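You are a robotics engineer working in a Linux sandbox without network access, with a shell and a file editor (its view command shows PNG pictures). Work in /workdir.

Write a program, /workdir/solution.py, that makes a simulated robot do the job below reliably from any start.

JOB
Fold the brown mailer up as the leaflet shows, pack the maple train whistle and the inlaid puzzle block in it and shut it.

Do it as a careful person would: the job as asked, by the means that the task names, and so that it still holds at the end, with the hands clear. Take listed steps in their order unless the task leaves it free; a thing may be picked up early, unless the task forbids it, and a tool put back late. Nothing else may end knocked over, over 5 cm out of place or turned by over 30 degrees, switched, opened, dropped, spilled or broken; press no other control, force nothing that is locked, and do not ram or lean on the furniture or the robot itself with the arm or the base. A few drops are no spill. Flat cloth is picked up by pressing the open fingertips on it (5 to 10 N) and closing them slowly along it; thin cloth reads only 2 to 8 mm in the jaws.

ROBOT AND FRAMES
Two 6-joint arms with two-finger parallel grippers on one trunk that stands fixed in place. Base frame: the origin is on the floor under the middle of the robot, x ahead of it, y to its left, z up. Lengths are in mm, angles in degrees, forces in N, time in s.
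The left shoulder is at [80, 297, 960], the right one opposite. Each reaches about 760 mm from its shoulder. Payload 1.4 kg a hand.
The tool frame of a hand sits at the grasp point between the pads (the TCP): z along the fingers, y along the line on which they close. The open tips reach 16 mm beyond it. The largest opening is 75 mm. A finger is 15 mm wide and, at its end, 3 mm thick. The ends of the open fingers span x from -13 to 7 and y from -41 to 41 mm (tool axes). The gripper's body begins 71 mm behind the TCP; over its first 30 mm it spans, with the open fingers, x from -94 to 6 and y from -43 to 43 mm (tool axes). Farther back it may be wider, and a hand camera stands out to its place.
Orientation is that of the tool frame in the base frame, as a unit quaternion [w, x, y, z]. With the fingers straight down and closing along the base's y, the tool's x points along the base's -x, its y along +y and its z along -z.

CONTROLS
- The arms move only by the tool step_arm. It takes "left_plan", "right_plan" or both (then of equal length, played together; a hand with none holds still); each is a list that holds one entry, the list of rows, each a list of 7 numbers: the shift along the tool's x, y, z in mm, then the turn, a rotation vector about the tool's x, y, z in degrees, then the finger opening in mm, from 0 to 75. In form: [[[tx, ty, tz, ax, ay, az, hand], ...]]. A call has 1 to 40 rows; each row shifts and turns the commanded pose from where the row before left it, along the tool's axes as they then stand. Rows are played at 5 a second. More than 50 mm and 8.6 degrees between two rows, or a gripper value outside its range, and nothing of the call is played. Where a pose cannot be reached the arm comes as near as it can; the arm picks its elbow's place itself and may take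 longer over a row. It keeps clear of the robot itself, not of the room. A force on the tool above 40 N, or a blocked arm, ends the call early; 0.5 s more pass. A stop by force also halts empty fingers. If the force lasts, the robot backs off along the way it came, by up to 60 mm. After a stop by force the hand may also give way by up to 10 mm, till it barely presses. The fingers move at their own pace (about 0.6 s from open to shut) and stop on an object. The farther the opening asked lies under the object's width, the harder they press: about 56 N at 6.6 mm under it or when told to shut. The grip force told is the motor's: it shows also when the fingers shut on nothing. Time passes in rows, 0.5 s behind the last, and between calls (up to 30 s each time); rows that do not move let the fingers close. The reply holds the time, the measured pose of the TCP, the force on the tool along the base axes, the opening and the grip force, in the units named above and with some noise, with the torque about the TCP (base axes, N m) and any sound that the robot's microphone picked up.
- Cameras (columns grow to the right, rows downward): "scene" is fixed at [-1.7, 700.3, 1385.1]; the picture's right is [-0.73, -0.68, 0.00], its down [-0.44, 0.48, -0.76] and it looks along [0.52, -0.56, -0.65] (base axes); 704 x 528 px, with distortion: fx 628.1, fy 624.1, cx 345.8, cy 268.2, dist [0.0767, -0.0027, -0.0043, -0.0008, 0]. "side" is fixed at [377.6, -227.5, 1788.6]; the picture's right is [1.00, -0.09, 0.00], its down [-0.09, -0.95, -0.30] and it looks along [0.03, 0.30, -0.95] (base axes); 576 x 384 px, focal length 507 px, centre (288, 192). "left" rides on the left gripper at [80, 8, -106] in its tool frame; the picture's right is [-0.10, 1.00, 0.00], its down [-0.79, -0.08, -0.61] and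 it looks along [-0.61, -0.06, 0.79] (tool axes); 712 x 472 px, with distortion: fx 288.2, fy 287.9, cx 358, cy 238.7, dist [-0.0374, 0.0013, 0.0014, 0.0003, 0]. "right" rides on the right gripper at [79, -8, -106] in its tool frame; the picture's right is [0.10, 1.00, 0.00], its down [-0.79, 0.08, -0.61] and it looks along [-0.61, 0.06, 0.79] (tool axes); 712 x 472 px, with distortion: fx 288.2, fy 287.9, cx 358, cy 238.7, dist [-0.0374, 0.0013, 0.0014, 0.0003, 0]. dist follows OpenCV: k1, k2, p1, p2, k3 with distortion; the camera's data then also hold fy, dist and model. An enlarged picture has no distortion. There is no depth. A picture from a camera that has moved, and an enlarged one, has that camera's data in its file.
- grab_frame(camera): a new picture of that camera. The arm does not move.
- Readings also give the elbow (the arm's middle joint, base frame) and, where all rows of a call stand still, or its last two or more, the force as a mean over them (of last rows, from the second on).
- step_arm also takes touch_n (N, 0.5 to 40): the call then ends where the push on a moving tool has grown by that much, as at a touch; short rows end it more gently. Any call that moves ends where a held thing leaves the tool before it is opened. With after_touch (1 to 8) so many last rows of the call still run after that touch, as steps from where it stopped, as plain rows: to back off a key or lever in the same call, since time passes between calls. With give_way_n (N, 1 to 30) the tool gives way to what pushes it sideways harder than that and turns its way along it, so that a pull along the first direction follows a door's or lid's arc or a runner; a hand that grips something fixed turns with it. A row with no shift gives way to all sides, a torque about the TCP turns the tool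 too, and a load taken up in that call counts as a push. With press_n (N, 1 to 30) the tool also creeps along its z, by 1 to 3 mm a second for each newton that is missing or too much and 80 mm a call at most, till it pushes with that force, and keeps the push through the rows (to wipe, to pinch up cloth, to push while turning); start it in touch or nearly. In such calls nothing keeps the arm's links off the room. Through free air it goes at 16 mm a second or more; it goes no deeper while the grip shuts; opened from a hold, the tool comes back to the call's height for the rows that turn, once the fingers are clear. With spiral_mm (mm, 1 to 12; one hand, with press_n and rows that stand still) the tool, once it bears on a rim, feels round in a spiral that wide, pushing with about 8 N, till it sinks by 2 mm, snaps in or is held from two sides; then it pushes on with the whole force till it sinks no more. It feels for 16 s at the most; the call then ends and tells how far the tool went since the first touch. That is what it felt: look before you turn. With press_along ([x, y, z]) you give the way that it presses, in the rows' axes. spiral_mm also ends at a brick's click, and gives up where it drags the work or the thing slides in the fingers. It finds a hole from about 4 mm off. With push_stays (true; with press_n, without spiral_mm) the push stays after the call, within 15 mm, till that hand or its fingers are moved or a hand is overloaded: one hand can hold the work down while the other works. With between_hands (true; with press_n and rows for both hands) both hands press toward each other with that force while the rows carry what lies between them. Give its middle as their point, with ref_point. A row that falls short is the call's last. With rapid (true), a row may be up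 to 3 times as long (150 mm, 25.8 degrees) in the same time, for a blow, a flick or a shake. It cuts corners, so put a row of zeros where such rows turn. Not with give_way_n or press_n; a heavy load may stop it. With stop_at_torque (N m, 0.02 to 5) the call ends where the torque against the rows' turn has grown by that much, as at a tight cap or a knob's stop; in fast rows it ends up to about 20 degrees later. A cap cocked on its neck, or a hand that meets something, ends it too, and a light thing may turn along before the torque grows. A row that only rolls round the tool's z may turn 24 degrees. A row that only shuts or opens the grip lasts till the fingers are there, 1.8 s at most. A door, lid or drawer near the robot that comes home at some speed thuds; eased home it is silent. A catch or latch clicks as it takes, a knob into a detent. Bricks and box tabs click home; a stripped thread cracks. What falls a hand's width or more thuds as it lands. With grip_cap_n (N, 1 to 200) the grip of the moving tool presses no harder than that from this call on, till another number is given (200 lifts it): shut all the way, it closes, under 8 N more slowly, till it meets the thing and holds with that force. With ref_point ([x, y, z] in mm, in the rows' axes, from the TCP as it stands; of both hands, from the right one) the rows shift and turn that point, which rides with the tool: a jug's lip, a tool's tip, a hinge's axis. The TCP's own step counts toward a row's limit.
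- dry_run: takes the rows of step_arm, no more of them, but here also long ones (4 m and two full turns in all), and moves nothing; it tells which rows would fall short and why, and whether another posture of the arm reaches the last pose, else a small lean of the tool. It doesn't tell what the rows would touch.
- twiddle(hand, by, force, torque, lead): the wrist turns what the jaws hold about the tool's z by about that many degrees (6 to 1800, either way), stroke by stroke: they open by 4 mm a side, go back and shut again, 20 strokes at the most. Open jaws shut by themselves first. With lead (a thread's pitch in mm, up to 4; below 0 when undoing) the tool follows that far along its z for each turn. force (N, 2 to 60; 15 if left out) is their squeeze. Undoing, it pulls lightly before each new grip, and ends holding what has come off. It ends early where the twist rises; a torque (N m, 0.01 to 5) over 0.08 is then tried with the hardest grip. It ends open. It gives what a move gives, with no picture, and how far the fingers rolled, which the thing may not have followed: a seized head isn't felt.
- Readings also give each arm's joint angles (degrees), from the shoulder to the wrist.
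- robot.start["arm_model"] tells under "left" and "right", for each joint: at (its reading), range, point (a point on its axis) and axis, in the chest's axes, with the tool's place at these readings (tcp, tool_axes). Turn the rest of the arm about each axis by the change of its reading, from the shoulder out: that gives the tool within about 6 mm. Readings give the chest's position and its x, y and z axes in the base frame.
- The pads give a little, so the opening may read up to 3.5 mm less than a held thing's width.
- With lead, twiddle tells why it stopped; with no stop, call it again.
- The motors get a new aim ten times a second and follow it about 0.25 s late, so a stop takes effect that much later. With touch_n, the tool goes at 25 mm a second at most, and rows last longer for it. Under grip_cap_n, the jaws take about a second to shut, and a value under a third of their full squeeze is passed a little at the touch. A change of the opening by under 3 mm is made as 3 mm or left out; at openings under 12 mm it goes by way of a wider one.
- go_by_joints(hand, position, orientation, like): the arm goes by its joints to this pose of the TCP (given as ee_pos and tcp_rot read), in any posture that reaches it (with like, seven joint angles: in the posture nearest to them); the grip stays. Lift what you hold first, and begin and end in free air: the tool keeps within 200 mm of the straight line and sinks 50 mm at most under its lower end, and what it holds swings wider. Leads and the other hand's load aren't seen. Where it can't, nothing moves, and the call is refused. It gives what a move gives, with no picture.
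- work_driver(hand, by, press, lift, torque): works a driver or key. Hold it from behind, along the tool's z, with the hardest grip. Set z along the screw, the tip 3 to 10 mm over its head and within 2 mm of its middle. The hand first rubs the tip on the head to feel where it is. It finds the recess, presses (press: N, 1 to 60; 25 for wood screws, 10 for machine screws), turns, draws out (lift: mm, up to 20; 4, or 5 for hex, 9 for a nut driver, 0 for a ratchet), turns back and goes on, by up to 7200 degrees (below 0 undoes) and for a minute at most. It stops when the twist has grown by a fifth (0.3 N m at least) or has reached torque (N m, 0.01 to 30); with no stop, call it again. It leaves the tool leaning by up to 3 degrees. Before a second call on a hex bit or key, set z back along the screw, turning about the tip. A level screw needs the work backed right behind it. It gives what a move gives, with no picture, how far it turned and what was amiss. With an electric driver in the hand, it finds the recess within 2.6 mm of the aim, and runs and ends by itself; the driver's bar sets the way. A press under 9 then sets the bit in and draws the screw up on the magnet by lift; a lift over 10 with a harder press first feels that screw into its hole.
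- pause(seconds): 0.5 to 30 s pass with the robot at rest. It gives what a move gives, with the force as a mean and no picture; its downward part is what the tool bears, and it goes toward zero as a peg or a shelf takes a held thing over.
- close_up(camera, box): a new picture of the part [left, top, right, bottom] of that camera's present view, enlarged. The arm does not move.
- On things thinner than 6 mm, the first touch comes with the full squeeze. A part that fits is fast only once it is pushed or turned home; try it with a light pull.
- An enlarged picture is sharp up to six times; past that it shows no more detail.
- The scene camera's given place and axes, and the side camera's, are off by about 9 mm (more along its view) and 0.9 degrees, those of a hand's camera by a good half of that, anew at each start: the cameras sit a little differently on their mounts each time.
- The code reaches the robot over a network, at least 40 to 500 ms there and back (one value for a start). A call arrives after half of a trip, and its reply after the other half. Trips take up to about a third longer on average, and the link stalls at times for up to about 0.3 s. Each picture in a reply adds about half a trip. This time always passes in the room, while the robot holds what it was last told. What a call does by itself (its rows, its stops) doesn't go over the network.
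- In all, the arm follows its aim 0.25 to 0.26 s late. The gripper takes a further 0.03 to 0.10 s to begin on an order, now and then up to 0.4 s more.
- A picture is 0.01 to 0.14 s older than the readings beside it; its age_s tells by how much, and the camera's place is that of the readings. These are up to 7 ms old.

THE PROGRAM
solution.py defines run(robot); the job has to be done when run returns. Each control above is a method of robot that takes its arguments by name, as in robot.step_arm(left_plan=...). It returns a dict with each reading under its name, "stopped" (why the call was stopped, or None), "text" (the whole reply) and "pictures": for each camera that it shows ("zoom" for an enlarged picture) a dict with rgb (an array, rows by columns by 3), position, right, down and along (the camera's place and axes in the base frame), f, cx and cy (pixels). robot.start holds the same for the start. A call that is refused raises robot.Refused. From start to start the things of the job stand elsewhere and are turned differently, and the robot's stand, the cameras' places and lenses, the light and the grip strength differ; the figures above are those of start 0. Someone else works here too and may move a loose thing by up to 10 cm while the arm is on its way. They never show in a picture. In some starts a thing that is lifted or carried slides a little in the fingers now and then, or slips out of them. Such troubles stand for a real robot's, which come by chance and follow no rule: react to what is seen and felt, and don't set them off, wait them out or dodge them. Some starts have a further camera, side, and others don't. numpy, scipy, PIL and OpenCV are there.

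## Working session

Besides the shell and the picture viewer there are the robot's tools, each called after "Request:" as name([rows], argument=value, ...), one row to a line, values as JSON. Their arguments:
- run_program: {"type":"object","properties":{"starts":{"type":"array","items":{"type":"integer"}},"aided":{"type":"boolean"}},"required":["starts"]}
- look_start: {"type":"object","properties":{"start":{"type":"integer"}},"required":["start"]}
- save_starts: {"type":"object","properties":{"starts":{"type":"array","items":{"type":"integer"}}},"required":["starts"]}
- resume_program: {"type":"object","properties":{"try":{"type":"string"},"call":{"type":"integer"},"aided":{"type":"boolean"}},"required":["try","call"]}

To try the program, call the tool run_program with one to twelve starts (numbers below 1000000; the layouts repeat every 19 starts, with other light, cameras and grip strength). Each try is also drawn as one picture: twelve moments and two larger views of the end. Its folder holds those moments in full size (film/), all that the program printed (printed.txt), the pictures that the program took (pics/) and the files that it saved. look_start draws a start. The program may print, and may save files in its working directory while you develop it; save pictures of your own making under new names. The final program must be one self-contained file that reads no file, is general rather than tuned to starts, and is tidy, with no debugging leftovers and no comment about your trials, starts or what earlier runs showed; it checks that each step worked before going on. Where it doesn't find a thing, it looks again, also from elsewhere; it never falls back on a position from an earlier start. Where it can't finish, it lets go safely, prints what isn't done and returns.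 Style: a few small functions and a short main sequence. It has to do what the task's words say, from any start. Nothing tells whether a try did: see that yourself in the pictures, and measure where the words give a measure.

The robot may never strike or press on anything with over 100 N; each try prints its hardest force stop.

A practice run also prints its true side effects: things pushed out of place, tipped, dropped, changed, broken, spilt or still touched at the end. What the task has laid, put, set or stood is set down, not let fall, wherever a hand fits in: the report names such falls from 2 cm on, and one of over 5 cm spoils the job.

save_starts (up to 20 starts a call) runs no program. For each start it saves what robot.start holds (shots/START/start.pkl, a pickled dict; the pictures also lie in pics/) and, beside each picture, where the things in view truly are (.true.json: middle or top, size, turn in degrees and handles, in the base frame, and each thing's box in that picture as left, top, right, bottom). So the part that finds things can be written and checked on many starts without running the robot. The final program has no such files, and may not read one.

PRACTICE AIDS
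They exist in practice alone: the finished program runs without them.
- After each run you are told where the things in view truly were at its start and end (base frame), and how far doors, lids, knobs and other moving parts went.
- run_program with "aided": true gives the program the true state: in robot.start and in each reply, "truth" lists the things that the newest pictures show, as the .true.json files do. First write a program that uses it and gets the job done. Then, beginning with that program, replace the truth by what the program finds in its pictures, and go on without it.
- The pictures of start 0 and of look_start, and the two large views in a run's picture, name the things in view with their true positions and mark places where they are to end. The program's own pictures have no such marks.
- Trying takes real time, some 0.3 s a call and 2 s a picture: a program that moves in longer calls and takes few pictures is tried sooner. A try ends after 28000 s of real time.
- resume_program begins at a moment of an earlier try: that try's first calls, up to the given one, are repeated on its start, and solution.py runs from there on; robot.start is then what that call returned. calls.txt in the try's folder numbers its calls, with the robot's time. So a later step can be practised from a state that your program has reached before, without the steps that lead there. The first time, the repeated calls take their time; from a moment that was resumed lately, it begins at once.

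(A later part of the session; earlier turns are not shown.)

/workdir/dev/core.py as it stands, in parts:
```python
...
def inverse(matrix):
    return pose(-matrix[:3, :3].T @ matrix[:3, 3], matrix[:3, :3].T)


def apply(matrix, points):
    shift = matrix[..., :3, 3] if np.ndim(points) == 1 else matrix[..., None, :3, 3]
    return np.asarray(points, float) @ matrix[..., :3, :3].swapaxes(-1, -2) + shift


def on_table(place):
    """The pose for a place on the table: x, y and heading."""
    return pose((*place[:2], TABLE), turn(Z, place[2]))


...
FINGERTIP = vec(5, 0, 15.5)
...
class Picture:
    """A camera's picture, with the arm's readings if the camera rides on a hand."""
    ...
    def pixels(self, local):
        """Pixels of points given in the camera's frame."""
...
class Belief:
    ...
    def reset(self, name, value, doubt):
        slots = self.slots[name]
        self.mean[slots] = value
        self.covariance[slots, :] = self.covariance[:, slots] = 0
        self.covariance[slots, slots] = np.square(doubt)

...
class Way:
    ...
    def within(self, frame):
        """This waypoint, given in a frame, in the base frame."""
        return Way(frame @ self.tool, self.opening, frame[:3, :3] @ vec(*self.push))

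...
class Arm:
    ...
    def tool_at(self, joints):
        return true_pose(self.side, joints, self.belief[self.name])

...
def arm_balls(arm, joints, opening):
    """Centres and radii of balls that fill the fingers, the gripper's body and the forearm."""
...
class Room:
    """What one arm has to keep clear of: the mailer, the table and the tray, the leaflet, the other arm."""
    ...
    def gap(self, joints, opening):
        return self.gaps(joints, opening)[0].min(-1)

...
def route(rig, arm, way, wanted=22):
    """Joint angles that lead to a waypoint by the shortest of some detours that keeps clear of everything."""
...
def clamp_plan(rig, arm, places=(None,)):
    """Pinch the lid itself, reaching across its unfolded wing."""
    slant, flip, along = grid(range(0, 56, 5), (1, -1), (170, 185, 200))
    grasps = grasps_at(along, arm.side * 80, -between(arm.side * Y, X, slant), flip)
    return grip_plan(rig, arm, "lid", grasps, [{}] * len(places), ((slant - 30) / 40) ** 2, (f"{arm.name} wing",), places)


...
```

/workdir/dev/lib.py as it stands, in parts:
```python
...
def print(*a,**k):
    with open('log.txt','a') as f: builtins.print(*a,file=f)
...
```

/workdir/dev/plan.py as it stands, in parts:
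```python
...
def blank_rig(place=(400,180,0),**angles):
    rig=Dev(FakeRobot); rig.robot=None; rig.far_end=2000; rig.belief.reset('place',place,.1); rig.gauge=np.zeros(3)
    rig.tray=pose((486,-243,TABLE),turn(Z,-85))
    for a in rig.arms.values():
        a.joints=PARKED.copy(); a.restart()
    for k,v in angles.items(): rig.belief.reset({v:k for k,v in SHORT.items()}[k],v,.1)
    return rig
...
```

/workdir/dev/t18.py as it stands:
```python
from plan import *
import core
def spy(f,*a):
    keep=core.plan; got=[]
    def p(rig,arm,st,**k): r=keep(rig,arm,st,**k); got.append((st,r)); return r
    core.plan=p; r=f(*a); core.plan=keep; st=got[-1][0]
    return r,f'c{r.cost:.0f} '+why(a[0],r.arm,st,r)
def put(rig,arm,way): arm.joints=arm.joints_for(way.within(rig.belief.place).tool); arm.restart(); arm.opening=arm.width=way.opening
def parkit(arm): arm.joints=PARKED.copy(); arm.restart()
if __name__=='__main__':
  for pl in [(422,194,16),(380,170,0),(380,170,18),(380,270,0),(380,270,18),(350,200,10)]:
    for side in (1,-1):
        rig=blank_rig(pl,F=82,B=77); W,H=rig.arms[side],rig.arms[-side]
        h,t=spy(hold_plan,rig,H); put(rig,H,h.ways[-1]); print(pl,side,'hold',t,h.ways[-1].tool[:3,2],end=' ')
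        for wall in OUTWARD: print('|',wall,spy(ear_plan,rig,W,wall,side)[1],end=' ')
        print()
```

```bash
cd /workdir; cut -c1-175 runs/060_start5/log.txt | grep -vE "latch room|MARK| rim " | sed 's/ z74[12] t0//' | tail -32; for s in 0 9; do echo == $s; sed -n '/MARK packed/,$p' runs/060_start$s/log.txt | cut -c1-175 | grep -vE "away" | sed 's/ z74[12] t0//'; done
```

```text
[59] leant l[  82.7 -108.    24.1] F[-2 -3 10] w49/7 Rb=62 | [390. 178. -37.]
[67] t=252 seen Rb=28 | [390. 178. -37.]
--- raise_wall back
pinch right [-3. -1. -3.  1.  6. 13. 17. 17.  7.] 12.3
[75] shut r[  92.  -106.3   23.3] F[0 0 1] w2/55 Rb=39 | [394. 184. -39.] z743 t0
[76] fold 84 r[ 37.  -90.5  55.7] F[ 0 -3  7] w2/54 B=87 Rb=85 | [406. 172. -34.]
[80] away r[  49.5 -106.8   81.4] F[ 0  3 -1] w32/0 B=45 Rb=46 | [403. 176. -38.]
[88] t=353 seen B=45 Rb=46 | [403. 176. -38.]
--- raise_wall back
pinch left [3. 2. 8. 5. 4. 4. 5. 7. 8. 9.] 9.4
[96] shut l[  68.  -110.7   33.1] F[-2  1  1] w2/55 B=58 Rb=29 | [392. 177. -32.] z743 t1
[97] fold 153 l[  22.7 -101.2   34.5] F[ 2 -1  4] w2/55 F=5 B=144 Lb=-12 Rb=-30 | [395. 194. -39.] z747 t5
[101] away l[  54.5 -139.2   65.4] F[ 0 -1 -1] w33/0 B=88 Lb=-13 | [400. 183. -40.]
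[109] t=458 seen B=88 Lb=-13 | [400. 183. -40.]
--- drag [425. 190. -20.]
!! MOVED [400.  183.  -40.2] [434.  240.  -37.2]
[119] t=506 seen B=86 Lb=-13 | [434. 240. -37.]
--- drag [425. 190. -20.]
!! MOVED [434.  240.  -37.2] [453.  288.  -35.2]
[129] t=556 seen B=83 Lb=-13 | [453. 288. -35.]
--- drag [425. 190. -20.]
pinch right [25. 15. 14. 14. 14. 14. 14. 14.] 0.3
[137] shut r[ 69.  -66.9 104. ] F[ 0 -3  1] w0/42 B=86 Lb=-13 | [456. 310. -37.]
[139] away r[  67.4 -109.6  109.4] F[-1  3 -1] w32/0 B=86 Lb=-13 | [455. 310. -37.]
[147] t=618 seen B=86 Lb=-13 | [455. 310. -37.]
--- drag [425. 190. -20.]
pinch right [25. 15. 14. 14. 14. 14. 14. 14.] 0.3
[157] shut r[ 66.6 -67.3 106.2] F[ 0 -2  1] w2/55 B=83 Lb=-13 | [486. 316. -37.]
[158] dragged r[ 63.4 -65.8 102.9] F[ 1  3 -2] w2/55 B=80 Lb=-13 | [441. 197. -21.] z743 t1
[160] away r[  66.1 -112.7  108.3] F[ 2  1 -2] w32/0 B=80 Lb=-13 | [441. 197. -21.]
[168] t=684 seen B=80 Lb=-13 | [441. 197. -21.]
UNFINISHED the mailer does not move to where it can be worked on B=80 Lb=-13 | [441. 197. -21.]
== 0
MARK packed 487 t=1676  | [382. 128.   2.]
pinch right [18.  8.  8.] 0.3
[497] shut r[ 65.6 -67.5 112.4] F[-1 -1  1] w2/56  | [385. 128.   2.]
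[500] t=1708 seen  | [386. 128.   2.]
pinch left [ 5. 11. 11. 18. 18. 18. 14.  9.  1.] 5.4
[507] shut l[ 62.6 113.8 127.1] F[2 1 0] w2/56  | [387. 128.   2.]
[508] bend l[ 36.7  72.8 127.6] F[-1  3  0] w2/56 r[ 61.9 -66.3 112.4] F[ 0 -1  0] w2/56 LW=119 | [386. 129.   2.]
[516] t=1777 seen LW=71 | [386. 129.   2.]
flatten [ 3. 15. 12.  8. 25. 24. 21. 19. 18.] 2.7733374064994485
[529] roll l[ 58.8  58.7 122.3] F[-1  3  0] w6/36 r[ 61.5 -66.4 112.6] F[-1 -2  1] w2/56 LW=172 | [386. 130.   2.]
[537] t=1848 seen LW=172 | [389. 123.   4.]
pinch right [26. 23. 17. 17. 17. 17. 17. 17. 14.] 4.4
[546] shut r[  60.7 -111.1  134.4] F[1 0 1] w2/56 LW=172 | [389. 122.   4.]
[547] bend r[ 37.  -79.3 140.4] F[-1 -3  1] w2/56 l[ 58.   57.6 122.7] F[-1  1  0] w6/35 LW=172 RW=119 | [388. 121.   4.]
[555] t=1923 seen LW=172 RW=71 | [390. 121.   4.]
pinch right [13. 17. 15. 15. 15. 15. 15. 15.  7.] 2.2
[564] shut r[ 60.6 -63.4 189.1] F[-1 -1  0] w2/56 LW=172 RW=71 | [390. 120.   5.]
[565] bend r[ 36.2 -71.2 178.8] F[2 3 0] w2/56 l[ 55.5  53.2 124.1] F[-1 -2  0] w6/35 lid=3 tuck=76 LW=172 RW=71 | [390. 115.   4.] z743 t1
[574] t=1999 seen tuck=44 LW=172 RW=71 | [391. 118.   5.] z743 t1
flatten [ 6. 11. 12.  8. 12.  8.  4.  1. -1.] 2.985580552483426
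[589] roll r[ 58.1 -59.3 131.5] F[-2 -4  1] w6/14 l[ 58.2  61.8 123.6] F[1 1 0] w6/34 tuck=44 LW=172 RW=172 | [392. 123.   5.] z743 t1
[591] unrolled l[ 40.6 124.4 155.1] F[-2 -1  0] w64/0 tuck=44 LW=104 RW=172 | [393. 127.   3.]
[595] t=2069 seen tuck=44 LW=104 RW=172 | [392. 128.   2.]
MARK wings 595 t=2069 tuck=44 LW=104 RW=172 | [392. 128.   2.]
close [ 4. 14. 19. 20. 16. 11.  9. 27. 28. 28. 29. 27. 28. 27. 25. 19.  5. 18. 17.  9. 45.] 4.028243502201897
[610] roll l[ 47.3   4.2 164.9] F[-1  1  9] w44/1 r[ 56.8 -59.3 133.8] F[ 2 -1 -4] w5/56 tuck=111 LW=103 RW=172 | [393. 130.   3.]
[612] vee l[ 41.8   2.7 164.3] F[ 5 -1  7] w29/19 r[ 57.8 -62.4 131.6] F[-1 -1 -1] w5/56 tuck=114 LW=103 RW=172 | [394. 130.   2.]
[613] unrolled r[  35.  -133.5  136.3] F[ 0  0 -2] w66/0 lid=7 tuck=111 LW=103 RW=104 | [394. 131.   1.]
[614] close l[ 22.3   2.7 158.8] F[2 1 7] w29/3 lid=12 tuck=111 LW=103 RW=104 | [394. 131.   1.]
[615] close l[ 11.5   2.8 151. ] F[1 1 6] w28/4 lid=20 tuck=115 LW=103 RW=103 | [394. 131.   1.]
[616] close l[ -0.9   2.3 141.1] F[0 1 8] w28/5 lid=29 tuck=116 LW=103 RW=103 | [394. 131.   1.]
[617] close l[-14.6  -0.  121.5] F[1 0 5] w28/5 lid=46 tuck=112 LW=103 RW=103 | [400. 128.   1.]
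[618] close l[-20.1  -1.9 106.9] F[1 0 3] w28/5 lid=57 tuck=108 LW=103 RW=103 | [405. 127.   1.]
[619] close l[-25.7  -2.5  89.4] F[1 0 3] w28/2 lid=68 tuck=103 LW=103 RW=103 | [407. 126.   1.]
[620] close l[-24.9  -3.   72.3] F[0 0 4] w28/3 lid=79 tuck=99 LW=103 RW=103 | [413. 126.   2.]
   >> 621 stopped in row 3 (left hand): the held thing left the tool; the commanded pose is now the measured one
[622] close l[-42.9   2.2  78.1] F[-2  0  0] w50/0 lid=79 tuck=99 LW=103 RW=103 | [410. 126.   2.]
[623] close l[-43.8   2.3  76.4] F[-2  1  3] w50/0 lid=81 tuck=97 LW=103 RW=103 | [410. 126.   2.]
[624] close l[-43.5   1.6  72.1] F[-4  3 23] w50/0 lid=84 tuck=95 LW=105 RW=103 | [410. 126.   2.]
[625] close l[-41.7   1.6 121.7] F[ 0  0 -2] w50/0 lid=83 tuck=96 LW=106 RW=103 | [408. 128.   1.]
[633] t=2165 seen lid=83 tuck=96 LW=106 RW=103 | [408. 128.   1.]
DONE lid=83 tuck=96 LW=106 RW=103 | [408. 128.   1.]
== 9
MARK packed 498 t=1768  | [368.  64. -15.]
pinch right [22. 10.  9.] 0.2
[505] shut r[ 63.2 -64.4 106.2] F[-1 -1  1] w2/53  | [370.  65. -14.]
[508] t=1799 seen  | [370.  66. -14.]
pinch left [ 1. 12. 12. 18. 18. 18. 14.  9.  1.] 5.8
[515] shut l[ 60.8 114.3 124.9] F[2 2 0] w2/53  | [372.  66. -14.]
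[516] bend l[ 39.9  72.4 125.7] F[-1  4  0] w2/53 r[ 61.7 -67.5 106.1] F[-1  0  0] w2/54 LW=121 | [372.  66. -15.]
[524] t=1871 seen LW=72 | [372.  67. -14.]
flatten [ 0. 12. 11.  8. 20. 21. 15. 11. 10.] 5.13851101912004
[537] roll l[ 56.3  59.  121.6] F[-1  3  1] w5/53 r[ 60.  -68.3 106.2] F[ 1 -2  1] w2/53 LW=172 | [371.  66. -13.]
[545] t=1941 seen LW=172 | [374.  58. -10.]
pinch right [27. 23. 17. 17. 17. 17. 17. 17.  9.] 4.5
[554] shut r[  62.6 -111.2  135.4] F[-1 -1  1] w2/53 LW=172 | [375.  56. -10.]
[555] bend r[ 42.  -79.7 141.4] F[ 0 -3  0] w2/53 l[ 59.9  60.5 121.4] F[0 1 0] w5/53 LW=172 RW=120 | [377.  56. -10.]
[563] t=2016 seen LW=172 RW=71 | [377.  56. -10.]
pinch right [13. 20. 15. 15. 14. 14. 14. 14. 14.] 2.1
[569] shut r[ 60.5 -63.1 192.9] F[-1 -1  1] w2/53 LW=172 RW=71 | [377.  55.  -9.]
[570] bend r[ 45.5 -60.2 179.6] F[-1 -2  2] w2/53 l[ 57.4  61.4 121.3] F[1 0 1] w5/53 tuck=81 LW=172 RW=71 | [380.  55.  -9.]
[578] t=2087 seen tuck=47 LW=172 RW=71 | [379.  55.  -9.]
flatten [ 9. 12. 12.  8. 12.  8.  4.  1. -1.] 2.9061994130413047
[592] roll r[ 57.6 -57.9 128.4] F[-3 -4  3] w6/20 l[ 56.8  60.5 121.9] F[1 0 0] w5/53 tuck=47 LW=172 RW=172 | [377.  55.  -9.]
[594] unrolled l[ 38.8 115.3 166.8] F[-2 -1  0] w65/0 tuck=47 LW=104 RW=172 | [379.  57. -10.]
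[598] t=2156 seen tuck=47 LW=104 RW=172 | [379.  58. -10.]
MARK wings 598 t=2156 tuck=47 LW=104 RW=172 | [379.  58. -10.]
close [-2.  9. 14. 16. 15. 10.  8. 23. 24. 25. 29. 27. 28. 27. 24. 20.  6. 18. 17.  9. 44.] 5.923935268830334
[613] roll l[ 47.8   5.8 167.8] F[-1  1  9] w44/1 r[ 57.8 -55.4 131.4] F[ 3 -1 -4] w6/20 tuck=108 LW=104 RW=172 | [384.  58. -11.] z743 t1
[615] vee l[ 43.8   4.5 165.8] F[7 1 7] w32/4 r[ 57.9 -56.6 130.8] F[1 0 0] w6/20 tuck=114 LW=104 RW=172 | [385.  59. -12.] z743 t1
[616] unrolled r[  39.  -127.5  140.2] F[ 2  1 -2] w65/0 lid=8 tuck=116 LW=103 RW=108 | [382.  64. -15.]
[617] close l[ 22.6   6.9 159.8] F[2 1 7] w25/6 lid=13 tuck=116 LW=103 RW=108 | [382.  64. -15.]
[618] close l[ 15.3   7.2 156.7] F[2 2 9] w25/6 lid=17 tuck=116 LW=103 RW=108 | [382.  64. -15.]
[619] close l[  4.1   7.8 149.6] F[ 0  3 11] w25/6 lid=24 tuck=116 LW=103 RW=108 | [383.  64. -15.]
[620] close l[-14.5   1.5 118.8] F[ 2 -1  3] w24/4 lid=52 tuck=103 LW=103 RW=103 | [396.  53. -14.]
[621] close l[-19.6   0.2 106. ] F[1 0 3] w13/2 lid=66 tuck=77 LW=103 RW=103 | [407.  48. -13.]
   >> 622 stopped in row 1 (left hand): the held thing left the tool; the commanded pose is now the measured one
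[623] close l[-18.   -1.6  92.9] F[ 3 -1  1] w0/41 lid=75 tuck=69 LW=103 RW=103 | [416.  45. -13.]
[624] close l[-21.1  -1.1  73.6] F[-1  1  4] w0/41 lid=84 tuck=64 LW=103 RW=103 | [417.  45. -13.]
[625] close l[-43.1   2.2  80.5] F[-3  0  1] w50/0 lid=70 tuck=65 LW=103 RW=103 | [433.  41. -15.]
[626] close l[-46.1   4.2  74.8] F[-3  0  1] w50/0 lid=71 tuck=69 LW=103 RW=103 | [433.  41. -15.]
[627] close l[-65.8  17.6  40. ] F[0 0 1] w50/0 lid=63 tuck=74 LW=103 RW=103 | [435.  41. -15.]
[628] close l[-37.9   1.3 125.8] F[ 0  0 -2] w50/0 lid=41 tuck=68 LW=103 RW=103 | [437.  39. -15.]
[636] t=2255 seen lid=41 tuck=68 LW=103 RW=103 | [437.  39. -15.]
DONE lid=41 tuck=68 LW=103 RW=103 | [437.  39. -15.]
```

```bash
cd /workdir; for s in 0 9; do echo == $s; sed -n '1,/MARK packed/p' runs/060_start$s/log.txt | cut -c1-165 | grep -vE "latch room|away|MARK|\] rim |lean|caught|choices|shut|swept|under|over" | sed 's/ z74[12] t0//; s/LO=90 LT=.. LI=..* Lf=90 Lb=90//'; done
```

```text
== 0
left [-0.4 -0.9  0.5  0.2 -0.8  1.2  2.8  0.5  0.6  0.  -5.4 -3.6 -0.  -0.1 -0.2] [0.3 0.3 0.4 0.4 0.1 0.4 1.9 1.7 2.1 1.  1.1 1.1 0.1 0.2 0.3]
right [-0.6 -0.3  0.5  2.4 -1.   0.2  9.6 -4.  -0.3  1.8 -5.2  3.5  0.2  0.  -0. ] [0.3 0.4 0.5 0.6 0.1 0.4 2.9 2.  3.7 1.  1.1 1.1 0.1 0.2 0.3]
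gauge [-0.   0.1 -0. ]
--- raise_wall back
pry left [40. 28. 28. 31. 31. 14. 26. 36.] 5.0
[48] t=170 seen Rb=24 | [315. 255. -24.]
--- raise_wall back
pinch right [ 8. -1. 14. 19. 16. 13.  8. -6.] 12.8
!! platform 56 right 4
[56] fold 70 r[  50.3 -121.2   30.9] F[ 0 -1  4] w2/56 B=69 Rb=29 | [315. 260. -24.] z745 t2
!! platform 58 right 4
[67] t=257 seen B=34 Rb=26 | [315. 261. -27.]
--- raise_wall back
pinch left [ 1.  4.  4. 14. 12.  1. -4.  7. 16. 16. -2.] 12.7
[75] fold 146 l[  31.7 -105.3   34.1] F[ 1 -1  2] w2/57 B=140 Lb=-6 Rb=-37 | [309. 272. -27.] z744 t3
[87] t=360 seen B=82 Rb=-12 | [311. 262. -26.]
--- drag [425. 190. -20.]
pinch right [ 8. 13. 13. 14. 14. 14. 14. 10.] 0.4
[95] dragged r[ 73.7 -69.3 103.3] F[-2 -3  2] w2/56 B=80 Rb=-12 | [419. 188. -20.] z742 t1
[105] t=422 seen B=80 Rb=-12 | [420. 188. -19.]
--- raise_wall front
pry left [38. 27. 28. 31. 31. 13. 25. 39.] 5.0
[121] t=485 seen B=78 Lf=4 Rb=-12 | [420. 188. -19.]
--- raise_wall front
pry left [40. 28. 28. 31. 31. 14. 26. 44.] 5.0
[135] t=544 seen B=78 Lf=24 Rb=-12 | [421. 187. -19.]
--- raise_wall front
pinch left [ 9. -2. 10. 16. 16. 16. 10.  1. -4.  1. 12.  8.  1.] 13.6
[145] fold 140 l[-40.4 113.4  33.4] F[-3 -1  2] w2/55 F=137 B=76 Lf=-35 Rb=-12 | [426. 185. -19.]
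!! reach 149 (-1, 0, 'left', [-24.0, 66.0, 64.0, 88.0, 57.0, 26.0])
[156] t=633 seen F=82 B=77 Lf=-8 Rb=-12 | [425. 184. -18.]
--- drag [385. 210.   0.]
pinch right [16.  8.  8.  8.  8.  9.  9.  9.] 0.6
[166] dragged r[ 88.7 -67.6 107.7] F[-2 -2  1] w2/56 F=82 B=78 Lf=-8 Rb=-12 | [392. 206.   0.]
[176] t=694 seen F=82 B=77 Lf=-8 Rb=-12 | [392. 207.   0.]
--- fold_ear right front
--- take_hold left
pinch left [ 6. 13.  7.] 0.7
[186] t=724 seen F=86 B=77 Lf=-8 Rb=-12 | [393. 206.   0.]
ear [20. 20. 23. 21. 19. 15. 20. 18.  2. 20. 21.] 4.761561068431796
[201] t=793 seen F=86 B=77 Lf=-8 Rf=91 Rb=-12 | [395. 207.   1.]
--- fold_ear right back
ear [26.  8. 18. 14. 21. 26. 22.  7.  3. 14. 19.] 8.449580894008985
[213] t=854 seen F=87 B=82 Lf=-8 Rf=91 Rb=39 | [389. 208.   0.]
--- fold_ear right back
ear [38. 10. 15. 19. 19. 11.  9. 10.  9.  7. 10.] 3.278858450160636
[227] t=917 seen F=87 B=72 Lf=-8 Rf=91 Rb=89 | [390. 208.   0.]
--- fold_ear left front
--- take_hold right
[236] t=954 seen F=82 B=72 Lf=-8 Rf=91 Rb=89 | [390. 208.   0.]
--- take_hold right
pinch right [16. 12. 11.] 0.3
[249] t=986 seen F=87 B=72 Lf=-8 Rf=91 Rb=89 | [391. 207.   0.]
ear [13. 10. 16. 24. 24. 20. 21. 18.  8. 22. 16.] 2.6118840760151216
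[263] t=1043 seen F=88 B=72 Lf=94 Rf=91 Rb=89 | [392. 207.   0.]
--- fold_ear left back
ear [17.  3. 13. 12. 18. 29. 22. 16. 11. 24. 16.] 8.085839596945238
[277] t=1103 seen F=88 B=66 Lf=94 Lb=90 Rf=91 Rb=89 | [392. 207.   0.]
--- fold_side left
pinch left [37.  8.  8.  1.  8.] 2.3
[285] beyond l[35.7 94.4 29.4] F[-2 -1  4] w2/56 F=87 B=92 Lf=94 Lb=90 Rf=91 Rb=89 | [394. 206.   0.]
side [14. 13. 21. 21. 29. 30. 18. 14. 13. 15. 12. 10.  9. 13. 13.  9. 12.] 2.4533554291396293
   >> 305 heard: click, click
[307] out l[-0.8 91.3 84.4] F[ 1  0 -1] w28/0 F=88 B=88  Rf=91 Rb=89 | [394. 201.   0.]
[311] t=1179 seen F=88 B=88  Rf=91 Rb=89 | [394. 202.   0.]
--- fold_side right
--- take_hold left
[321] t=1218 seen F=88 B=88  Rf=91 Rb=89 | [394. 202.   0.]
--- take_hold left
pinch left [ 9. 16. 15.] 0.6
[335] t=1253 seen F=88 B=88  Rf=91 Rb=89 | [395. 203.   0.] z743 t1
side [12.  7.  7. 39. 53. 28. 20. 12. 15. 13. 12. 12. 11. 10. 10. 10. 14.] 3.034126978783522
   >> 348 right hand out of reach, approached as far as the arm can: row 2 (row 2: the arm would meet the other arm; short by 5.0 mm and 2.0 degrees)
   >> 349 right hand out of reach, approached as far as the arm can: row 1 (row 1: the arm would meet the other arm; short by 37.0 mm and 6.0 degrees)
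   >> 350 right hand out of reach, approached as far as the arm can: row 1 (row 1: the arm would meet the other arm; short by 37.0 mm and 6.0 degrees)
   >> 351 right hand out of reach, approached as far as the arm can: row 1 (row 1: the arm would meet the other arm; short by 30.0 mm and 6.0 degrees)
   >> 352 right hand out of reach, approached as far as the arm can: row 1 (row 1: the arm would meet the other arm; short by 31.0 mm and 6.0 degrees)
   >> 353 right hand out of reach, approached as far as the arm can: row 1 (row 1: the arm would meet the other arm; short by 31.0 mm and 6.0 degrees)
[355] out r[ -19.4 -111.4   32.6] F[ 1  4 -2] w28/1 F=88 B=88  RO=90 RT=77 RI=102 Rf=90 Rb=90 | [392. 198.  -1.] z744 t1
[359] t=1311 seen F=88 B=88  RO=90 RT=77 RI=102 Rf=90 Rb=90 | [394. 200.  -1.] z744 t1
[369] t=1351 seen F=88 B=88  RO=90 RT=77 RI=102 Rf=90 Rb=90 | [393. 200.  -1.]
--- drag [383.  95.   0.]
pinch left [ 5. 13. 13. 13. 13. 13. 13. 13.] 0.4
[378] dragged l[ 65.2  65.6 107.5] F[ 3  1 -1] w2/56 F=88 B=88  RO=90 RT=77 RI=102 Rf=90 Rb=90 | [386.  93.  -1.]
[387] t=1405 seen F=88 B=88  RO=90 RT=77 RI=102 Rf=90 Rb=90 | [385.  93.  -1.]
--- press_rim left
rim [3. 3. 3. 3. 3. 3. 3. 3. 3. 3.] 4.001001241129807
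[408] t=1456 seen F=88 B=88 RO=90 RT=77 RI=102 Rf=90 Rb=90 | [385.  93.  -1.]
--- press_rim right
rim [3. 2. 2. 2. 2. 2. 2. 2. 2. 3.] 4.46064684953894
   >> 419 heard: click, click
   >> 422 stopped in row 4 (right hand): the arm was blocked (forearm on something outside); the commanded pose is now the measured one
[433] t=1521 seen  | [382. 128.   1.]
--- pack puzzle block
pack right [14. 14.  0.  1.] 6.614395978275425
[442] grip r[ 129.  -224.9   16.6] F[1 1 2] w47/56  | [382. 128.   1.]
[450] laid r[ 23.2 -21.4  31. ] F[0 0 1] w47/56  | [382. 128.   1.]
[460] t=1598 seen  | [382. 128.   1.]
--- pack whistle
pack right [-1. -1.  9. -6.] 16.563981919703767
[469] grip r[  60.  -275.9   15.6] F[1 0 1] w31/55  | [382. 128.   1.]
[477] laid r[-10.6  13.7  43.7] F[0 0 2] w31/56  | [382. 128.   2.] z744 t2
[487] t=1676 seen  | [382. 128.   2.]
== 9
left [ 0.2 -0.9  0.3  1.6  0.2 -2.1  7.3 -0.1 -0.3 -1.6 -5.5 -5.5 -0.4 -0.1  0.1] [0.3 0.3 0.4 0.4 0.1 0.4 2.  2.  2.3 1.  1.  1.  0.1 0.2 0.3]
right [ -0.6  -0.8  -0.5  -3.3  -0.5   2.5 -23.6  -5.1   1.1   0.1  -1.4  -3.6   0.5  -0.2  -0.1] [0.3 0.5 0.5 0.5 0.1 0.5 2.7 2.4 3.7 1.  1.2 1.1 0.1 0.2 0.3]
gauge [0.1 0.1 0.3]
--- raise_wall back
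pry left [40. 28. 28. 31. 31. 10. 10. 33.] 5.5
[48] t=168 seen Lb=4 | [409. 167.   9.]
--- raise_wall back
pry left [40. 28. 28. 31. 31. 10.  9. 33.] 5.6
[66] t=234 seen Lb=27 | [408. 167.   8.]
--- raise_wall back
pinch left [ 2.  2. 11. 25. 25. 25. 23. -5.] 11.2
[73] fold 70 l[38.3 98.9 30.1] F[-1  2  7] w2/53 B=70 Lb=78 | [408. 164.  10.]
[84] t=312 seen B=34 Lb=45 | [398. 152.  15.]
--- raise_wall back
pinch left [0. 4. 4. 4. 4. 6. 7. 8. 8. 8.] 13.6
[91] fold 153 l[ 25.  103.4  34.6] F[1 0 8] w2/53 F=4 B=144 Lb=-24 Rb=-13 | [390. 138.  14.] z746 t4
[102] t=397 seen B=87 Lb=-5 Rb=-13 | [395. 146.  14.]
--- drag [425. 190.  20.]
pinch left [23. 22. 18. 18. 18. 18. 18. 18.] 0.0
[110] dragged l[ 63.4  63.8 122.9] F[-1  0  1] w2/53 B=86 Lb=-5 Rb=-13 | [424. 186.  20.]
[119] t=450 seen B=86 Lb=-5 Rb=-13 | [424. 186.  20.]
--- raise_wall front
pry left [30. 27. 28. 31. 29. 13. 25. 34.] 5.0
[136] t=511 seen B=84 Lb=-5 Rf=9 Rb=-13 | [424. 188.  19.]
--- raise_wall front
pry left [32. 28. 28. 31. 31. 14. 26. 44.] 5.0
[151] t=572 seen B=84 Lb=-5 Rf=29 Rb=-13 | [424. 190.  19.]
--- raise_wall front
pinch right [ 5.  1.  2. 14. 14. 14. 14. 14. 14. 12.  1.] 6.3
[159] fold 112 r[ -47.1 -113.8   33.6] F[-7  0  6] w2/53 F=110 B=83 Lb=-5 Rf=-10 Rb=-13 | [428. 196.  20.] z743 t1
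[170] t=658 seen F=65 B=83 Lb=-4 Rf=8 Rb=-13 | [430. 196.  20.]
--- drag [385. 195.   0.]
pinch left [25. 19. 19. 19. 19. 19. 15. 11.] 0.1
[180] dragged l[ 74.5  65.  112.5] F[-3 -1  1] w2/53 F=64 B=84 Lb=-4 Rf=8 Rb=-13 | [393. 193.   1.]
[190] t=720 seen F=64 B=85 Lb=-4 Rf=8 Rb=-13 | [393. 192.   1.]
--- fold_ear right front
--- take_hold left
pinch left [ 5.  6. 10.] 1.6
[200] t=751 seen F=86 B=82 Lb=-4 Rf=8 Rb=-13 | [394. 193.   2.]
ear [ 4.  9. 10. 22. 20. 19. 17. 10.  5. 23. 42.] 4.705279008554708
[211] t=810 seen F=87 B=82 Lb=-4 Rf=90 Rb=-13 | [394. 193.   2.]
--- fold_ear right back
ear [11.  0. 24. 24. 26. 28. 18.  7.  9. 22. 27.] 9.029313139284639
[223] t=873 seen F=87 B=81 Lb=-4 Rf=90 Rb=8 | [394. 192.   2.]
--- fold_ear right back
ear [26. 19. 23. 25. 26. 21. 17.  7.  9. 22. 27.] 4.402479349820854
[237] t=936 seen F=87 B=76 Lb=-4 Rf=90 Rb=89 | [394. 192.   2.]
--- fold_ear left front
--- take_hold right
[246] t=974 seen F=65 B=76 Lb=-4 Rf=90 Rb=89 | [399. 194.   0.]
--- take_hold right
pinch right [16. 12. 11.] 1.2
[258] t=1006 seen F=86 B=76 Lb=-4 Rf=90 Rb=89 | [401. 197.   0.]
ear [14. 12. 16. 24. 22. 21. 22. 18.  8. 17. 14.] 2.553880679710659
[272] t=1064 seen F=87 B=76 Lf=88 Lb=-4 Rf=90 Rb=89 | [402. 197.   0.]
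--- fold_ear left back
ear [ 3.  5.  5. 17. 20. 24. 20. 15. 10. 23. 25.] 6.063767082488415
[283] t=1118 seen F=87 B=70 Lf=88 Lb=92 Rf=90 Rb=89 | [402. 197.   0.]
--- fold_side left
pinch left [33.  7.  7.  1.  7.] 2.0
[293] beyond l[38.2 95.1 32.1] F[-2  0  4] w2/53 F=86 B=92 Lf=88 Lb=90 Rf=90 Rb=89 | [405. 196.   0.]
side [10. 17. 23. 24. 32. 30. 18. 13. 16. 14. 12. 14. 13. 13. 13. 13. 20.] 2.427938179488331
   >> 312 heard: click, click
[314] out l[-1.9 92.3 85.3] F[ 0  1 -1] w27/0 F=87 B=88  Rf=90 Rb=89 | [401. 192.   0.]
[318] t=1198 seen F=87 B=88  Rf=90 Rb=89 | [401. 192.   0.]
--- fold_side right
--- take_hold left
[328] t=1238 seen F=87 B=88  Rf=90 Rb=89 | [401. 192.   0.]
--- take_hold left
pinch left [10. 13. 11.] 0.4
[342] t=1274 seen F=87 B=88  Rf=90 Rb=89 | [405. 193.   0.]
side [26. 18. 23. 43. 51. 28. 18. 11. 14. 12. 11. 10. 10. 10. 10. 10. 12.] 2.7886183389953634
[355] out r[ -3.1 -97.   83.7] F[-2 -2 -1] w27/0 F=87 B=88  RO=90 RT=75 RI=104 Rf=90 Rb=90 | [410. 199.   1.] z742 t1
[359] t=1328 seen F=87 B=88  RO=90 RT=76 RI=103 Rf=90 Rb=90 | [410. 198.   1.] z743 t1
[368] t=1365 seen F=87 B=88  RO=90 RT=76 RI=103 Rf=90 Rb=90 | [409. 198.   1.]
--- drag [383.  65.   0.]
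pinch left [ 5. 16. 16. 19. 19. 19. 19. 19.] 0.3
[378] dragged l[ 66.1  64.3 109. ] F[2 1 0] w2/53 F=87 B=88  RO=90 RT=76 RI=103 Rf=90 Rb=90 | [388.  60.   0.]
[387] t=1422 seen F=87 B=89  RO=90 RT=76 RI=103 Rf=90 Rb=90 | [388.  59.   0.]
--- press_rim left
rim [1. 0. 0. 0. 0. 0. 0. 0. 0. 1.] 9.13478181605886
[408] t=1476 seen F=87 B=89 RO=90 RT=76 RI=103 Rf=90 Rb=90 | [388.  59.   0.]
--- press_rim right
rim [11.  1.  0.  0.  0.  0.  0.  0.  0. 14.] 49.90925183810713
   >> 415 heard: click, click
[431] t=1540 seen  | [388.  59.   0.]
--- pack puzzle block
pack right [ 8. 16.  1.  2.] 3.9226382017747254
[436] grip r[ 141.1 -301.1    7.8] F[-1  0  2] w47/53  | [388.  59.   0.]
[441] laid r[ 21.3 -24.5  18.7] F[-2 -1  3] w47/53  | [388.  59.   0.]
[451] t=1610 seen  | [388.  59.   0.]
--- pack whistle
pack right [ 27.  16. -18. -24.] 3626.689733185937
[459] grip r[  49.8 -303.2    9.5] F[0 0 0] w0/29  | [388.  59.   0.]
!! reach 468 (-16, 0, 'right', [50.0, 81.0, 14.0, 93.0, 86.0, -43.0])
[468] laid r[-49.2 -40.2  11.6] F[-1  0 12] w0/28  | [382.  59.   0.]
!! reach 469 (-16, 0, 'right', [50.0, 85.0, 14.0, 88.0, 86.0, -43.0])
!! reach 470 (-16, 0, 'right', [50.0, 83.0, 14.0, 91.0, 86.0, -43.0])
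[478] t=1697 seen  | [374.  65.  -6.]
--- pack whistle
pack right [  5.  15.   7. -14.] 107.06340335325525
[484] grip r[ 196.3 -281.9    8.4] F[0 0 2] w31/53  | [374.  65.  -6.]
[488] laid r[-14.5  -4.1  29.8] F[0 0 8] w31/53  | [363.  64. -12.]
[498] t=1768 seen  | [368.  64. -15.]
```

View /workdir/runs/060_start5/film.png

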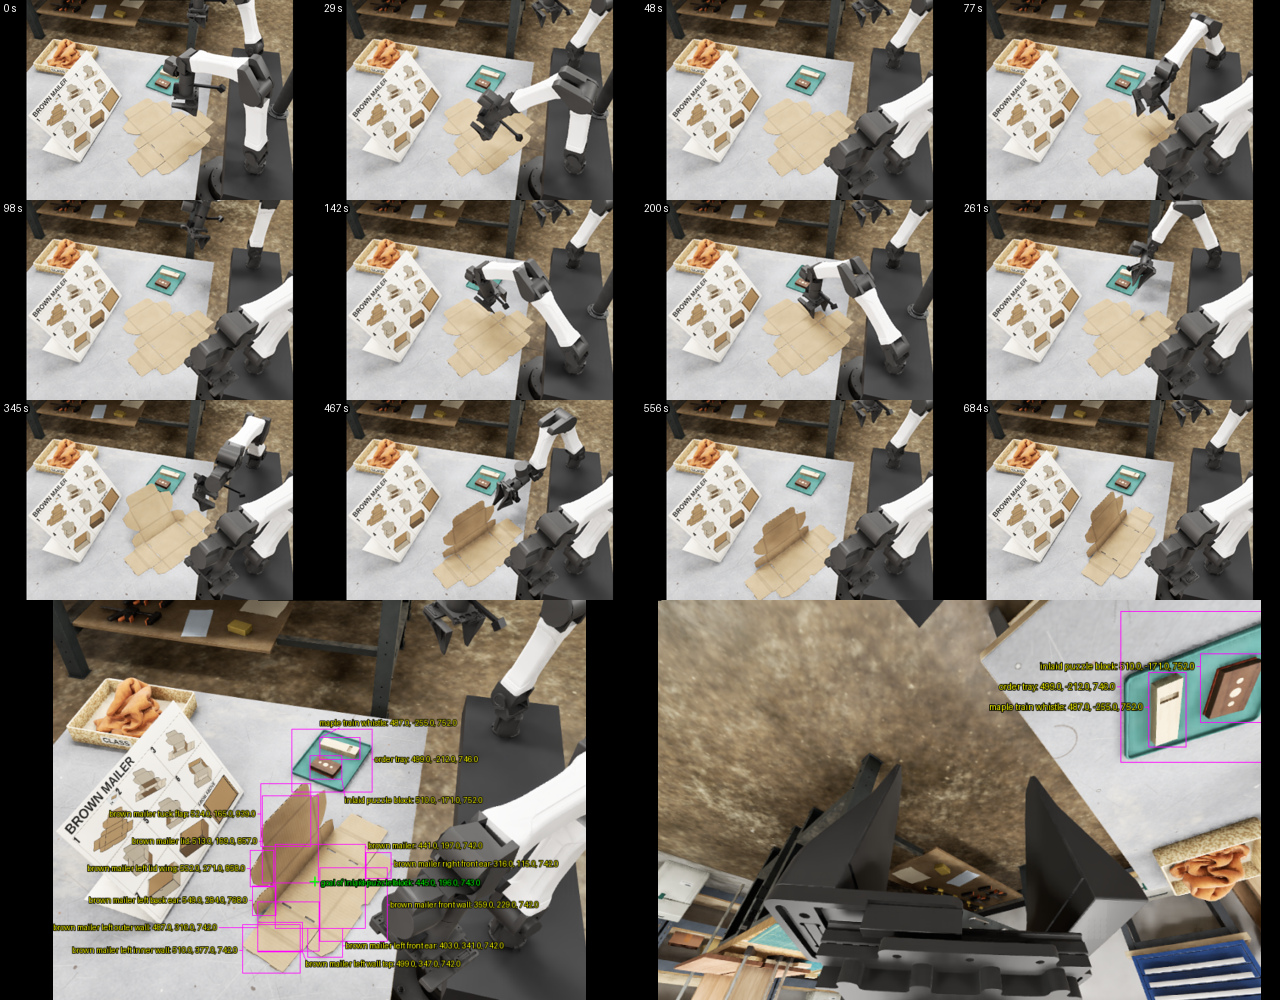

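```bash
cd /workdir; for s in 0 9 17; do echo == $s; grep -E "\] rim |>> 4[012]" runs/060_start$s/log.txt | sed -E 's/F=.. B=.. //; s/[LR]O=90 //g; s/[LR][fb]=90 //g; s/w50\/.//' | cut -c1-110; done; sed -n 108,122p runs/060_start5/calls.txt | cut -c1-200
```

```text
== 0
[393] rim l[ 4.4 89.1 67.5] F[0 0 1]  LT=72 LI=107 RT=77 RI=102 | [385.  93.  -1.] z741 t0
[394] rim l[ 2.4 89.9 64.8] F[1 0 7]  LT=72 LI=106 RT=77 RI=102 | [385.  93.  -1.] z741 t0
[395] rim l[ 2.3 90.3 64.2] F[ 0  0 11]  LT=72 LI=106 RT=77 RI=102 | [385.  93.  -1.] z741 t0
[396] rim l[ 1.8 89.8 62.7] F[ 1  0 16]  LT=79 LI=100 RT=77 RI=102 | [385.  93.  -1.] z741 t0
[397] rim l[ 1.6 90.4 61.4] F[ 2  0 20]  RT=77 RI=102 | [385.  93.  -1.] z741 t0
[398] rim l[-1.2 91.1 59.6] F[ 2 -1 24]  RT=77 RI=102 | [385.  93.  -1.] z741 t0
[399] rim l[ 1.7 89.6 62.2] F[ 2  0 11]  RT=77 RI=102 | [385.  93.  -1.] z741 t0
[400] rim l[ 1.7 89.2 63.8] F[-1  0  0]  RT=77 RI=102 | [385.  93.  -1.] z741 t0
[401] rim l[ 2.  89.2 91.7] F[ 0  0 -2]  RT=77 RI=102 | [385.  93.  -1.] z741 t0
   >> 410 the right forearm leant on something, up to 7 N
   >> 412 the right forearm leant on something, up to 8 N
   >> 413 the right forearm leant on something, up to 7 N
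   >> 414 the right forearm leant on something, up to 7 N
   >> 415 the right forearm leant on something, up to 7 N
   >> 416 the right forearm leant on something, up to 7 N
   >> 417 the right forearm leant on something, up to 11 N
[417] rim r[  4.9 -87.7  64.7] F[2 2 5]  RT=80 RI=100 | [381. 127.   1.] z742 t1
   >> 418 the right forearm leant on something, up to 13 N
[418] rim r[  4.3 -86.4  62.6] F[ 1 -1  7]  lid=-3 RT=80 RI=99 | [381. 127.   1.] z742 t0
   >> 419 the right forearm leant on something, up to 15 N
   >> 419 heard: click, click
[419] rim r[  2.8 -85.5  61. ] F[ 3  0 15]  lid=-4 RT=81 RI=98 | [381. 128.   1.] z741 t0
   >> 420 the right forearm leant on something, up to 8 N
[420] rim r[  1.6 -86.   58.8] F[ 3  1 18]  lid=-4 RT=81 RI=98 | [381. 128.   1.] z741 t0
   >> 421 the right forearm leant on something, up to 9 N
[421] rim r[  0.2 -86.4  55.3] F[ 4  1 25]  lid=-3 | [381. 128.   1.] z741 t0
   >> 422 the right forearm leant on something, up to 5 N
   >> 422 stopped in row 4 (right hand): the arm was blocked (forearm on something outside); the commanded pos
[422] rim r[  8.2 -85.4  64.4] F[ 6  3 31]   | [382. 127.   1.] z741 t0
[423] rim r[  5.3 -84.5  62.6] F[ 2 -2  9]   | [382. 127.   1.] z741 t0
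   >> 424 the right forearm leant on something, up to 5 N
[424] rim r[  0.7 -85.9  67. ] F[2 1 1]   | [381. 128.   1.] z742 t0
[425] rim r[-14.5 -95.6  84.6] F[ 1  0 -1]   | [382. 128.   1.] z741 t0
== 9
[393] rim l[ 1.1 88.7 65.5] F[0 0 2]  LT=78 LI=101 RT=76 RI=103 | [388.  59.   0.] z741 t0
[394] rim l[ 1.1 89.3 64.7] F[0 0 8]  LT=78 LI=101 RT=76 RI=103 | [388.  59.   0.] z741 t0
[395] rim l[ 0.4 89.4 63.9] F[-1  0 12]  LT=78 LI=101 RT=76 RI=103 | [388.  59.   0.] z741 t0
[396] rim l[-0.2 90.3 62.2] F[ 1  0 16]  RT=76 RI=103 | [388.  59.   0.] z741 t0
[397] rim l[-1.5 90.3 60.7] F[ 1 -1 20]  RT=76 RI=103 | [388.  59.   0.] z741 t0
[398] rim l[-3.6 90.7 59.3] F[ 0  0 25]  RT=76 RI=103 | [388.  59.   0.] z741 t0
[399] rim l[-0.2 88.  62.3] F[ 2  0 15]  RT=76 RI=103 | [388.  59.   0.] z741 t0
[400] rim l[ 1.  86.6 64.3] F[2 1 4]  RT=76 RI=103 | [388.  59.   0.] z741 t0
[401] rim l[-0.1 89.7 89.2] F[ 0  0 -2]  RT=76 RI=103 | [388.  59.   0.] z741 t0
   >> 415 heard: click, click
[415] rim r[  2.  -93.9  73.7] F[0 0 4]  RT=81 RI=99 | [388.  59.   0.] z741 t0
[416] rim r[  1.3 -93.2  73.2] F[ 1  1 11]  RT=81 RI=98 | [388.  59.   0.] z741 t0
[417] rim r[  0.5 -92.9  71.9] F[ 1  1 16]   | [388.  59.   0.] z741 t0
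[418] rim r[  0.3 -93.4  71.1] F[-1 -1 19]   | [388.  59.   0.] z741 t0
[419] rim r[ -0.9 -93.   70.8] F[ 0  0 25]   | [388.  59.   0.] z741 t0
[420] rim r[ -3.1 -95.7  66.2] F[ 0  0 29]   | [388.  59.   0.] z741 t0
[421] rim r[  1.2 -93.8  71.1] F[-1 -1 17]   | [388.  59.   0.] z741 t0
[422] rim r[  3.  -94.6  72.3] F[0 0 6]   | [388.  59.   0.] z741 t0
[423] rim r[  0.4 -96.7  88.2] F[ 0  0 -1]   | [388.  59.   0.] z741 t0
== 17
[382] rim l[ 2.8 88.8 67.8] F[0 1 1]  LT=80 LI=99 RT=80 RI=99 | [387.  60.   0.] z741 t0
[383] rim l[ 2.5 90.1 66.3] F[-1  1  6]  LT=80 LI=99 RT=80 RI=99 | [387.  60.   0.] z741 t0
[384] rim l[ 2.2 90.9 65.1] F[ 1  0 12]  LT=80 LI=99 RT=80 RI=99 | [387.  60.   0.] z741 t0
[385] rim l[ 0.7 91.1 63.5] F[ 1  0 15]  RT=80 RI=99 | [387.  60.   0.] z741 t0
[386] rim l[-0.7 91.4 62. ] F[ 0  0 20]  RT=80 RI=99 | [387.  60.   0.] z741 t0
[387] rim l[-3.  92.4 59.6] F[ 2  0 24]  RT=80 RI=99 | [387.  60.   0.] z742 t0
[388] rim l[ 1.8 90.1 63.6] F[ 2  0 14]  RT=80 RI=99 | [387.  60.   0.] z741 t0
[389] rim l[ 2.8 88.3 65.8] F[0 1 3]  RT=80 RI=99 | [387.  60.   0.] z741 t0
[390] rim l[ 0.9 88.4 93. ] F[ 0  1 -1]  RT=80 RI=99 | [387.  60.   0.] z741 t0
[405] rim r[ -1.8 -97.7  65.7] F[0 1 3]  RT=81 RI=99 | [387.  60.   0.] z741 t0
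[406] rim r[ -2.4 -98.   64.9] F[-1 -1  7]  RT=81 RI=99 | [387.  60.   0.] z741 t0
[407] rim r[ -2.7 -97.5  64.2] F[-1  0 12]  RT=81 RI=98 | [387.  60.   0.] z741 t0
[408] rim r[ -3.4 -96.9  63.1] F[-1 -1 17]  RT=84 RI=95 | [387.  60.   0.] z741 t0
[409] rim r[ -4.  -96.7  62.3] F[ 0  0 22]   | [387.  60.   0.] z741 t0
[410] rim r[ -6.  -98.   60.5] F[ 1  0 27]   | [387.  60.   0.] z741 t0
[411] rim r[ -3.4 -97.1  63. ] F[ 0  0 14]   | [387.  60.   0.] z741 t0
[412] rim r[ -1.7 -97.5  64.3] F[0 0 3]   | [387.  60.   0.] z741 t0
[413] rim r[ -3.5 -99.8  84.5] F[ 0  1 -2]   | [387.  60.   0.] z741 t0
108 450.8 s grab_frame
109 458.3 s step_arm
110 467.2 s step_arm
111 468.1 s step_arm
112 468.2 s grab_frame
113 475.6 s step_arm
114 483.2 s step_arm
115 483.3 s grab_frame
116 491.0 s step_arm
117 498.6 s step_arm
118 498.7 s grab_frame
119 506.4 s step_arm
120 515.3 s step_arm
121 516.6 s step_arm
122 516.7 s grab_frame
```

```bash
cd /workdir/dev; cat > t28.py <<'E'
from t18 import *
o=pickle.load(open('/workdir/runs/060_start5/obs/'+sorted(os.listdir('/workdir/runs/060_start5/obs'))[-1],'rb'))
print(sorted(os.listdir('/workdir/runs/060_start5/obs')))
rig=blank_rig((400,183,-40),B=88,Lb=-13); rig.far_end=640
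for a in rig.arms.values(): rig.belief.reset(a.name,o['belief'][a.name],.1); print(o['belief'][a.name])
R=rig.right
stops=np.linspace(rig.belief['place'],(425,190,-20),6); places=[on_table(s) for s in stops]
f=clamp_plan(rig,R,places); w=f.ways[0].within(rig.belief.place)
nodes=[R.goal]+route(rig,R,w); room=Room(rig,R)
for a,b in zip(nodes,nodes[1:]):
    print(a,b)
    for q in np.linspace(a,b,8): print('  ',apply(inverse(rig.belief.place)@R.tool_at(q),FINGERTIP),round(room.gap(q,75)),min(room.last,key=room.last.get))
E
python3 t28.py
```

```text
['004.pkl', '006.pkl', '008.pkl', '010.pkl', '012.pkl', '014.pkl', '017.pkl', '019.pkl', '021.pkl', '023.pkl', '025.pkl', '027.pkl', '029.pkl', '031.pkl', '034.pkl', '046.pkl', '049.pkl', '052.pkl', '063.pkl', '066.pkl', '070.pkl', '084.pkl', '087.pkl', '091.pkl', '105.pkl', '108.pkl', '112.pkl', '115.pkl', '118.pkl', '122.pkl', '125.pkl', '128.pkl', '132.pkl', '143.pkl', '146.pkl', '150.pkl', '164.pkl', '167.pkl']
[-0.4 -0.6  0.1  1.9 -0.3  4.3  8.2  2.  -0.7 -0.3 -0.9  7.1 -0.6  0.2  0. ]
[ 0.1  0.2  0.2 -0.1  0.2 -0.3 -2.3 -2.8 -2.   1.5 -0.4 -2.4  0.1  0.1 -0. ]
[-45. -15. 110.  70.  90.   0.] [-45. -15. 110.  70.  90.   0.]
   [ 268.4 -612.   249.2] 116 platform
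   [ 268.4 -612.   249.2] 116 platform
   [ 268.4 -612.   249.2] 116 platform
   [ 268.4 -612.   249.2] 116 platform
   [ 268.4 -612.   249.2] 116 platform
   [ 268.4 -612.   249.2] 116 platform
   [ 268.4 -612.   249.2] 116 platform
   [ 268.4 -612.   249.2] 116 platform
[-45. -15. 110.  70.  90.   0.] [ 47.1   6.7 137.2 -45.1  86.6   1.8]
   [ 268.4 -612.   249.2] 116 platform
   [ 324.9 -551.7  227.6] 104 platform
   [ 357.6 -469.1  212. ] 125 platform
   [ 359.4 -374.1  202.4] 101 platform
   [ 327.2 -278.7  198.9] 134 platform
   [ 262.5 -195.2  201.2] 147 platform
   [ 171.3 -134.5  209. ] 74 lid
   [  62.8 -105.   221.8] 40 tuck
[ 47.1   6.7 137.2 -45.1  86.6   1.8] [ 47.1  31.3 142.1 -74.5  86.6   1.8]
   [  62.8 -105.   221.8] 40 tuck
   [  63.  -101.7  205.6] 37 tuck
   [ 63.1 -99.5 189.5] 35 lid
   [ 63.2 -98.4 173.5] 34 right wing
   [ 63.2 -98.5 157.6] 34 right wing
   [ 63.1 -99.6 142. ] 34 right wing
   [  63.  -101.8  126.7] 35 right wing
   [  62.8 -105.   111.8] 32 table
```

```bash
cd /workdir/dev; cat > t29.py <<'E'
from t18 import *
ims=[]
for s in (0,5,9):
    st=pickle.load(open(f'/workdir/shots/{s}/start.pkl','rb'))
    class R: start=st
    rig=Dev(R); p=Picture('scene',st['pictures']['scene']); im=cv2.resize((255*(st['pictures']['scene']['rgb'][...,::-1]/255.)**.55).astype(np.uint8),None,fx=2,fy=2,interpolation=cv2.INTER_CUBIC)
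    a=rig.left; c,r=arm_balls(a,a.joints,75); loc=apply(inverse(p.nominal),c); px=p.pixels(loc)*2
    for q,rr,l in list(zip(px,r,loc))[-15:]: cv2.circle(im,tuple(q.astype(int)),int(2*rr*p.data['f']/l[2]),(0,0,255),1)
    u,v=px[-2].astype(int); v0=max(v-200,0); u0=max(u-230,0); ims.append(im[v0:v0+560,u0:u0+500])
cv2.imwrite('/workdir/my/m.png',np.hstack(ims))
E
python3 t29.py
```

```text
(no output)
```

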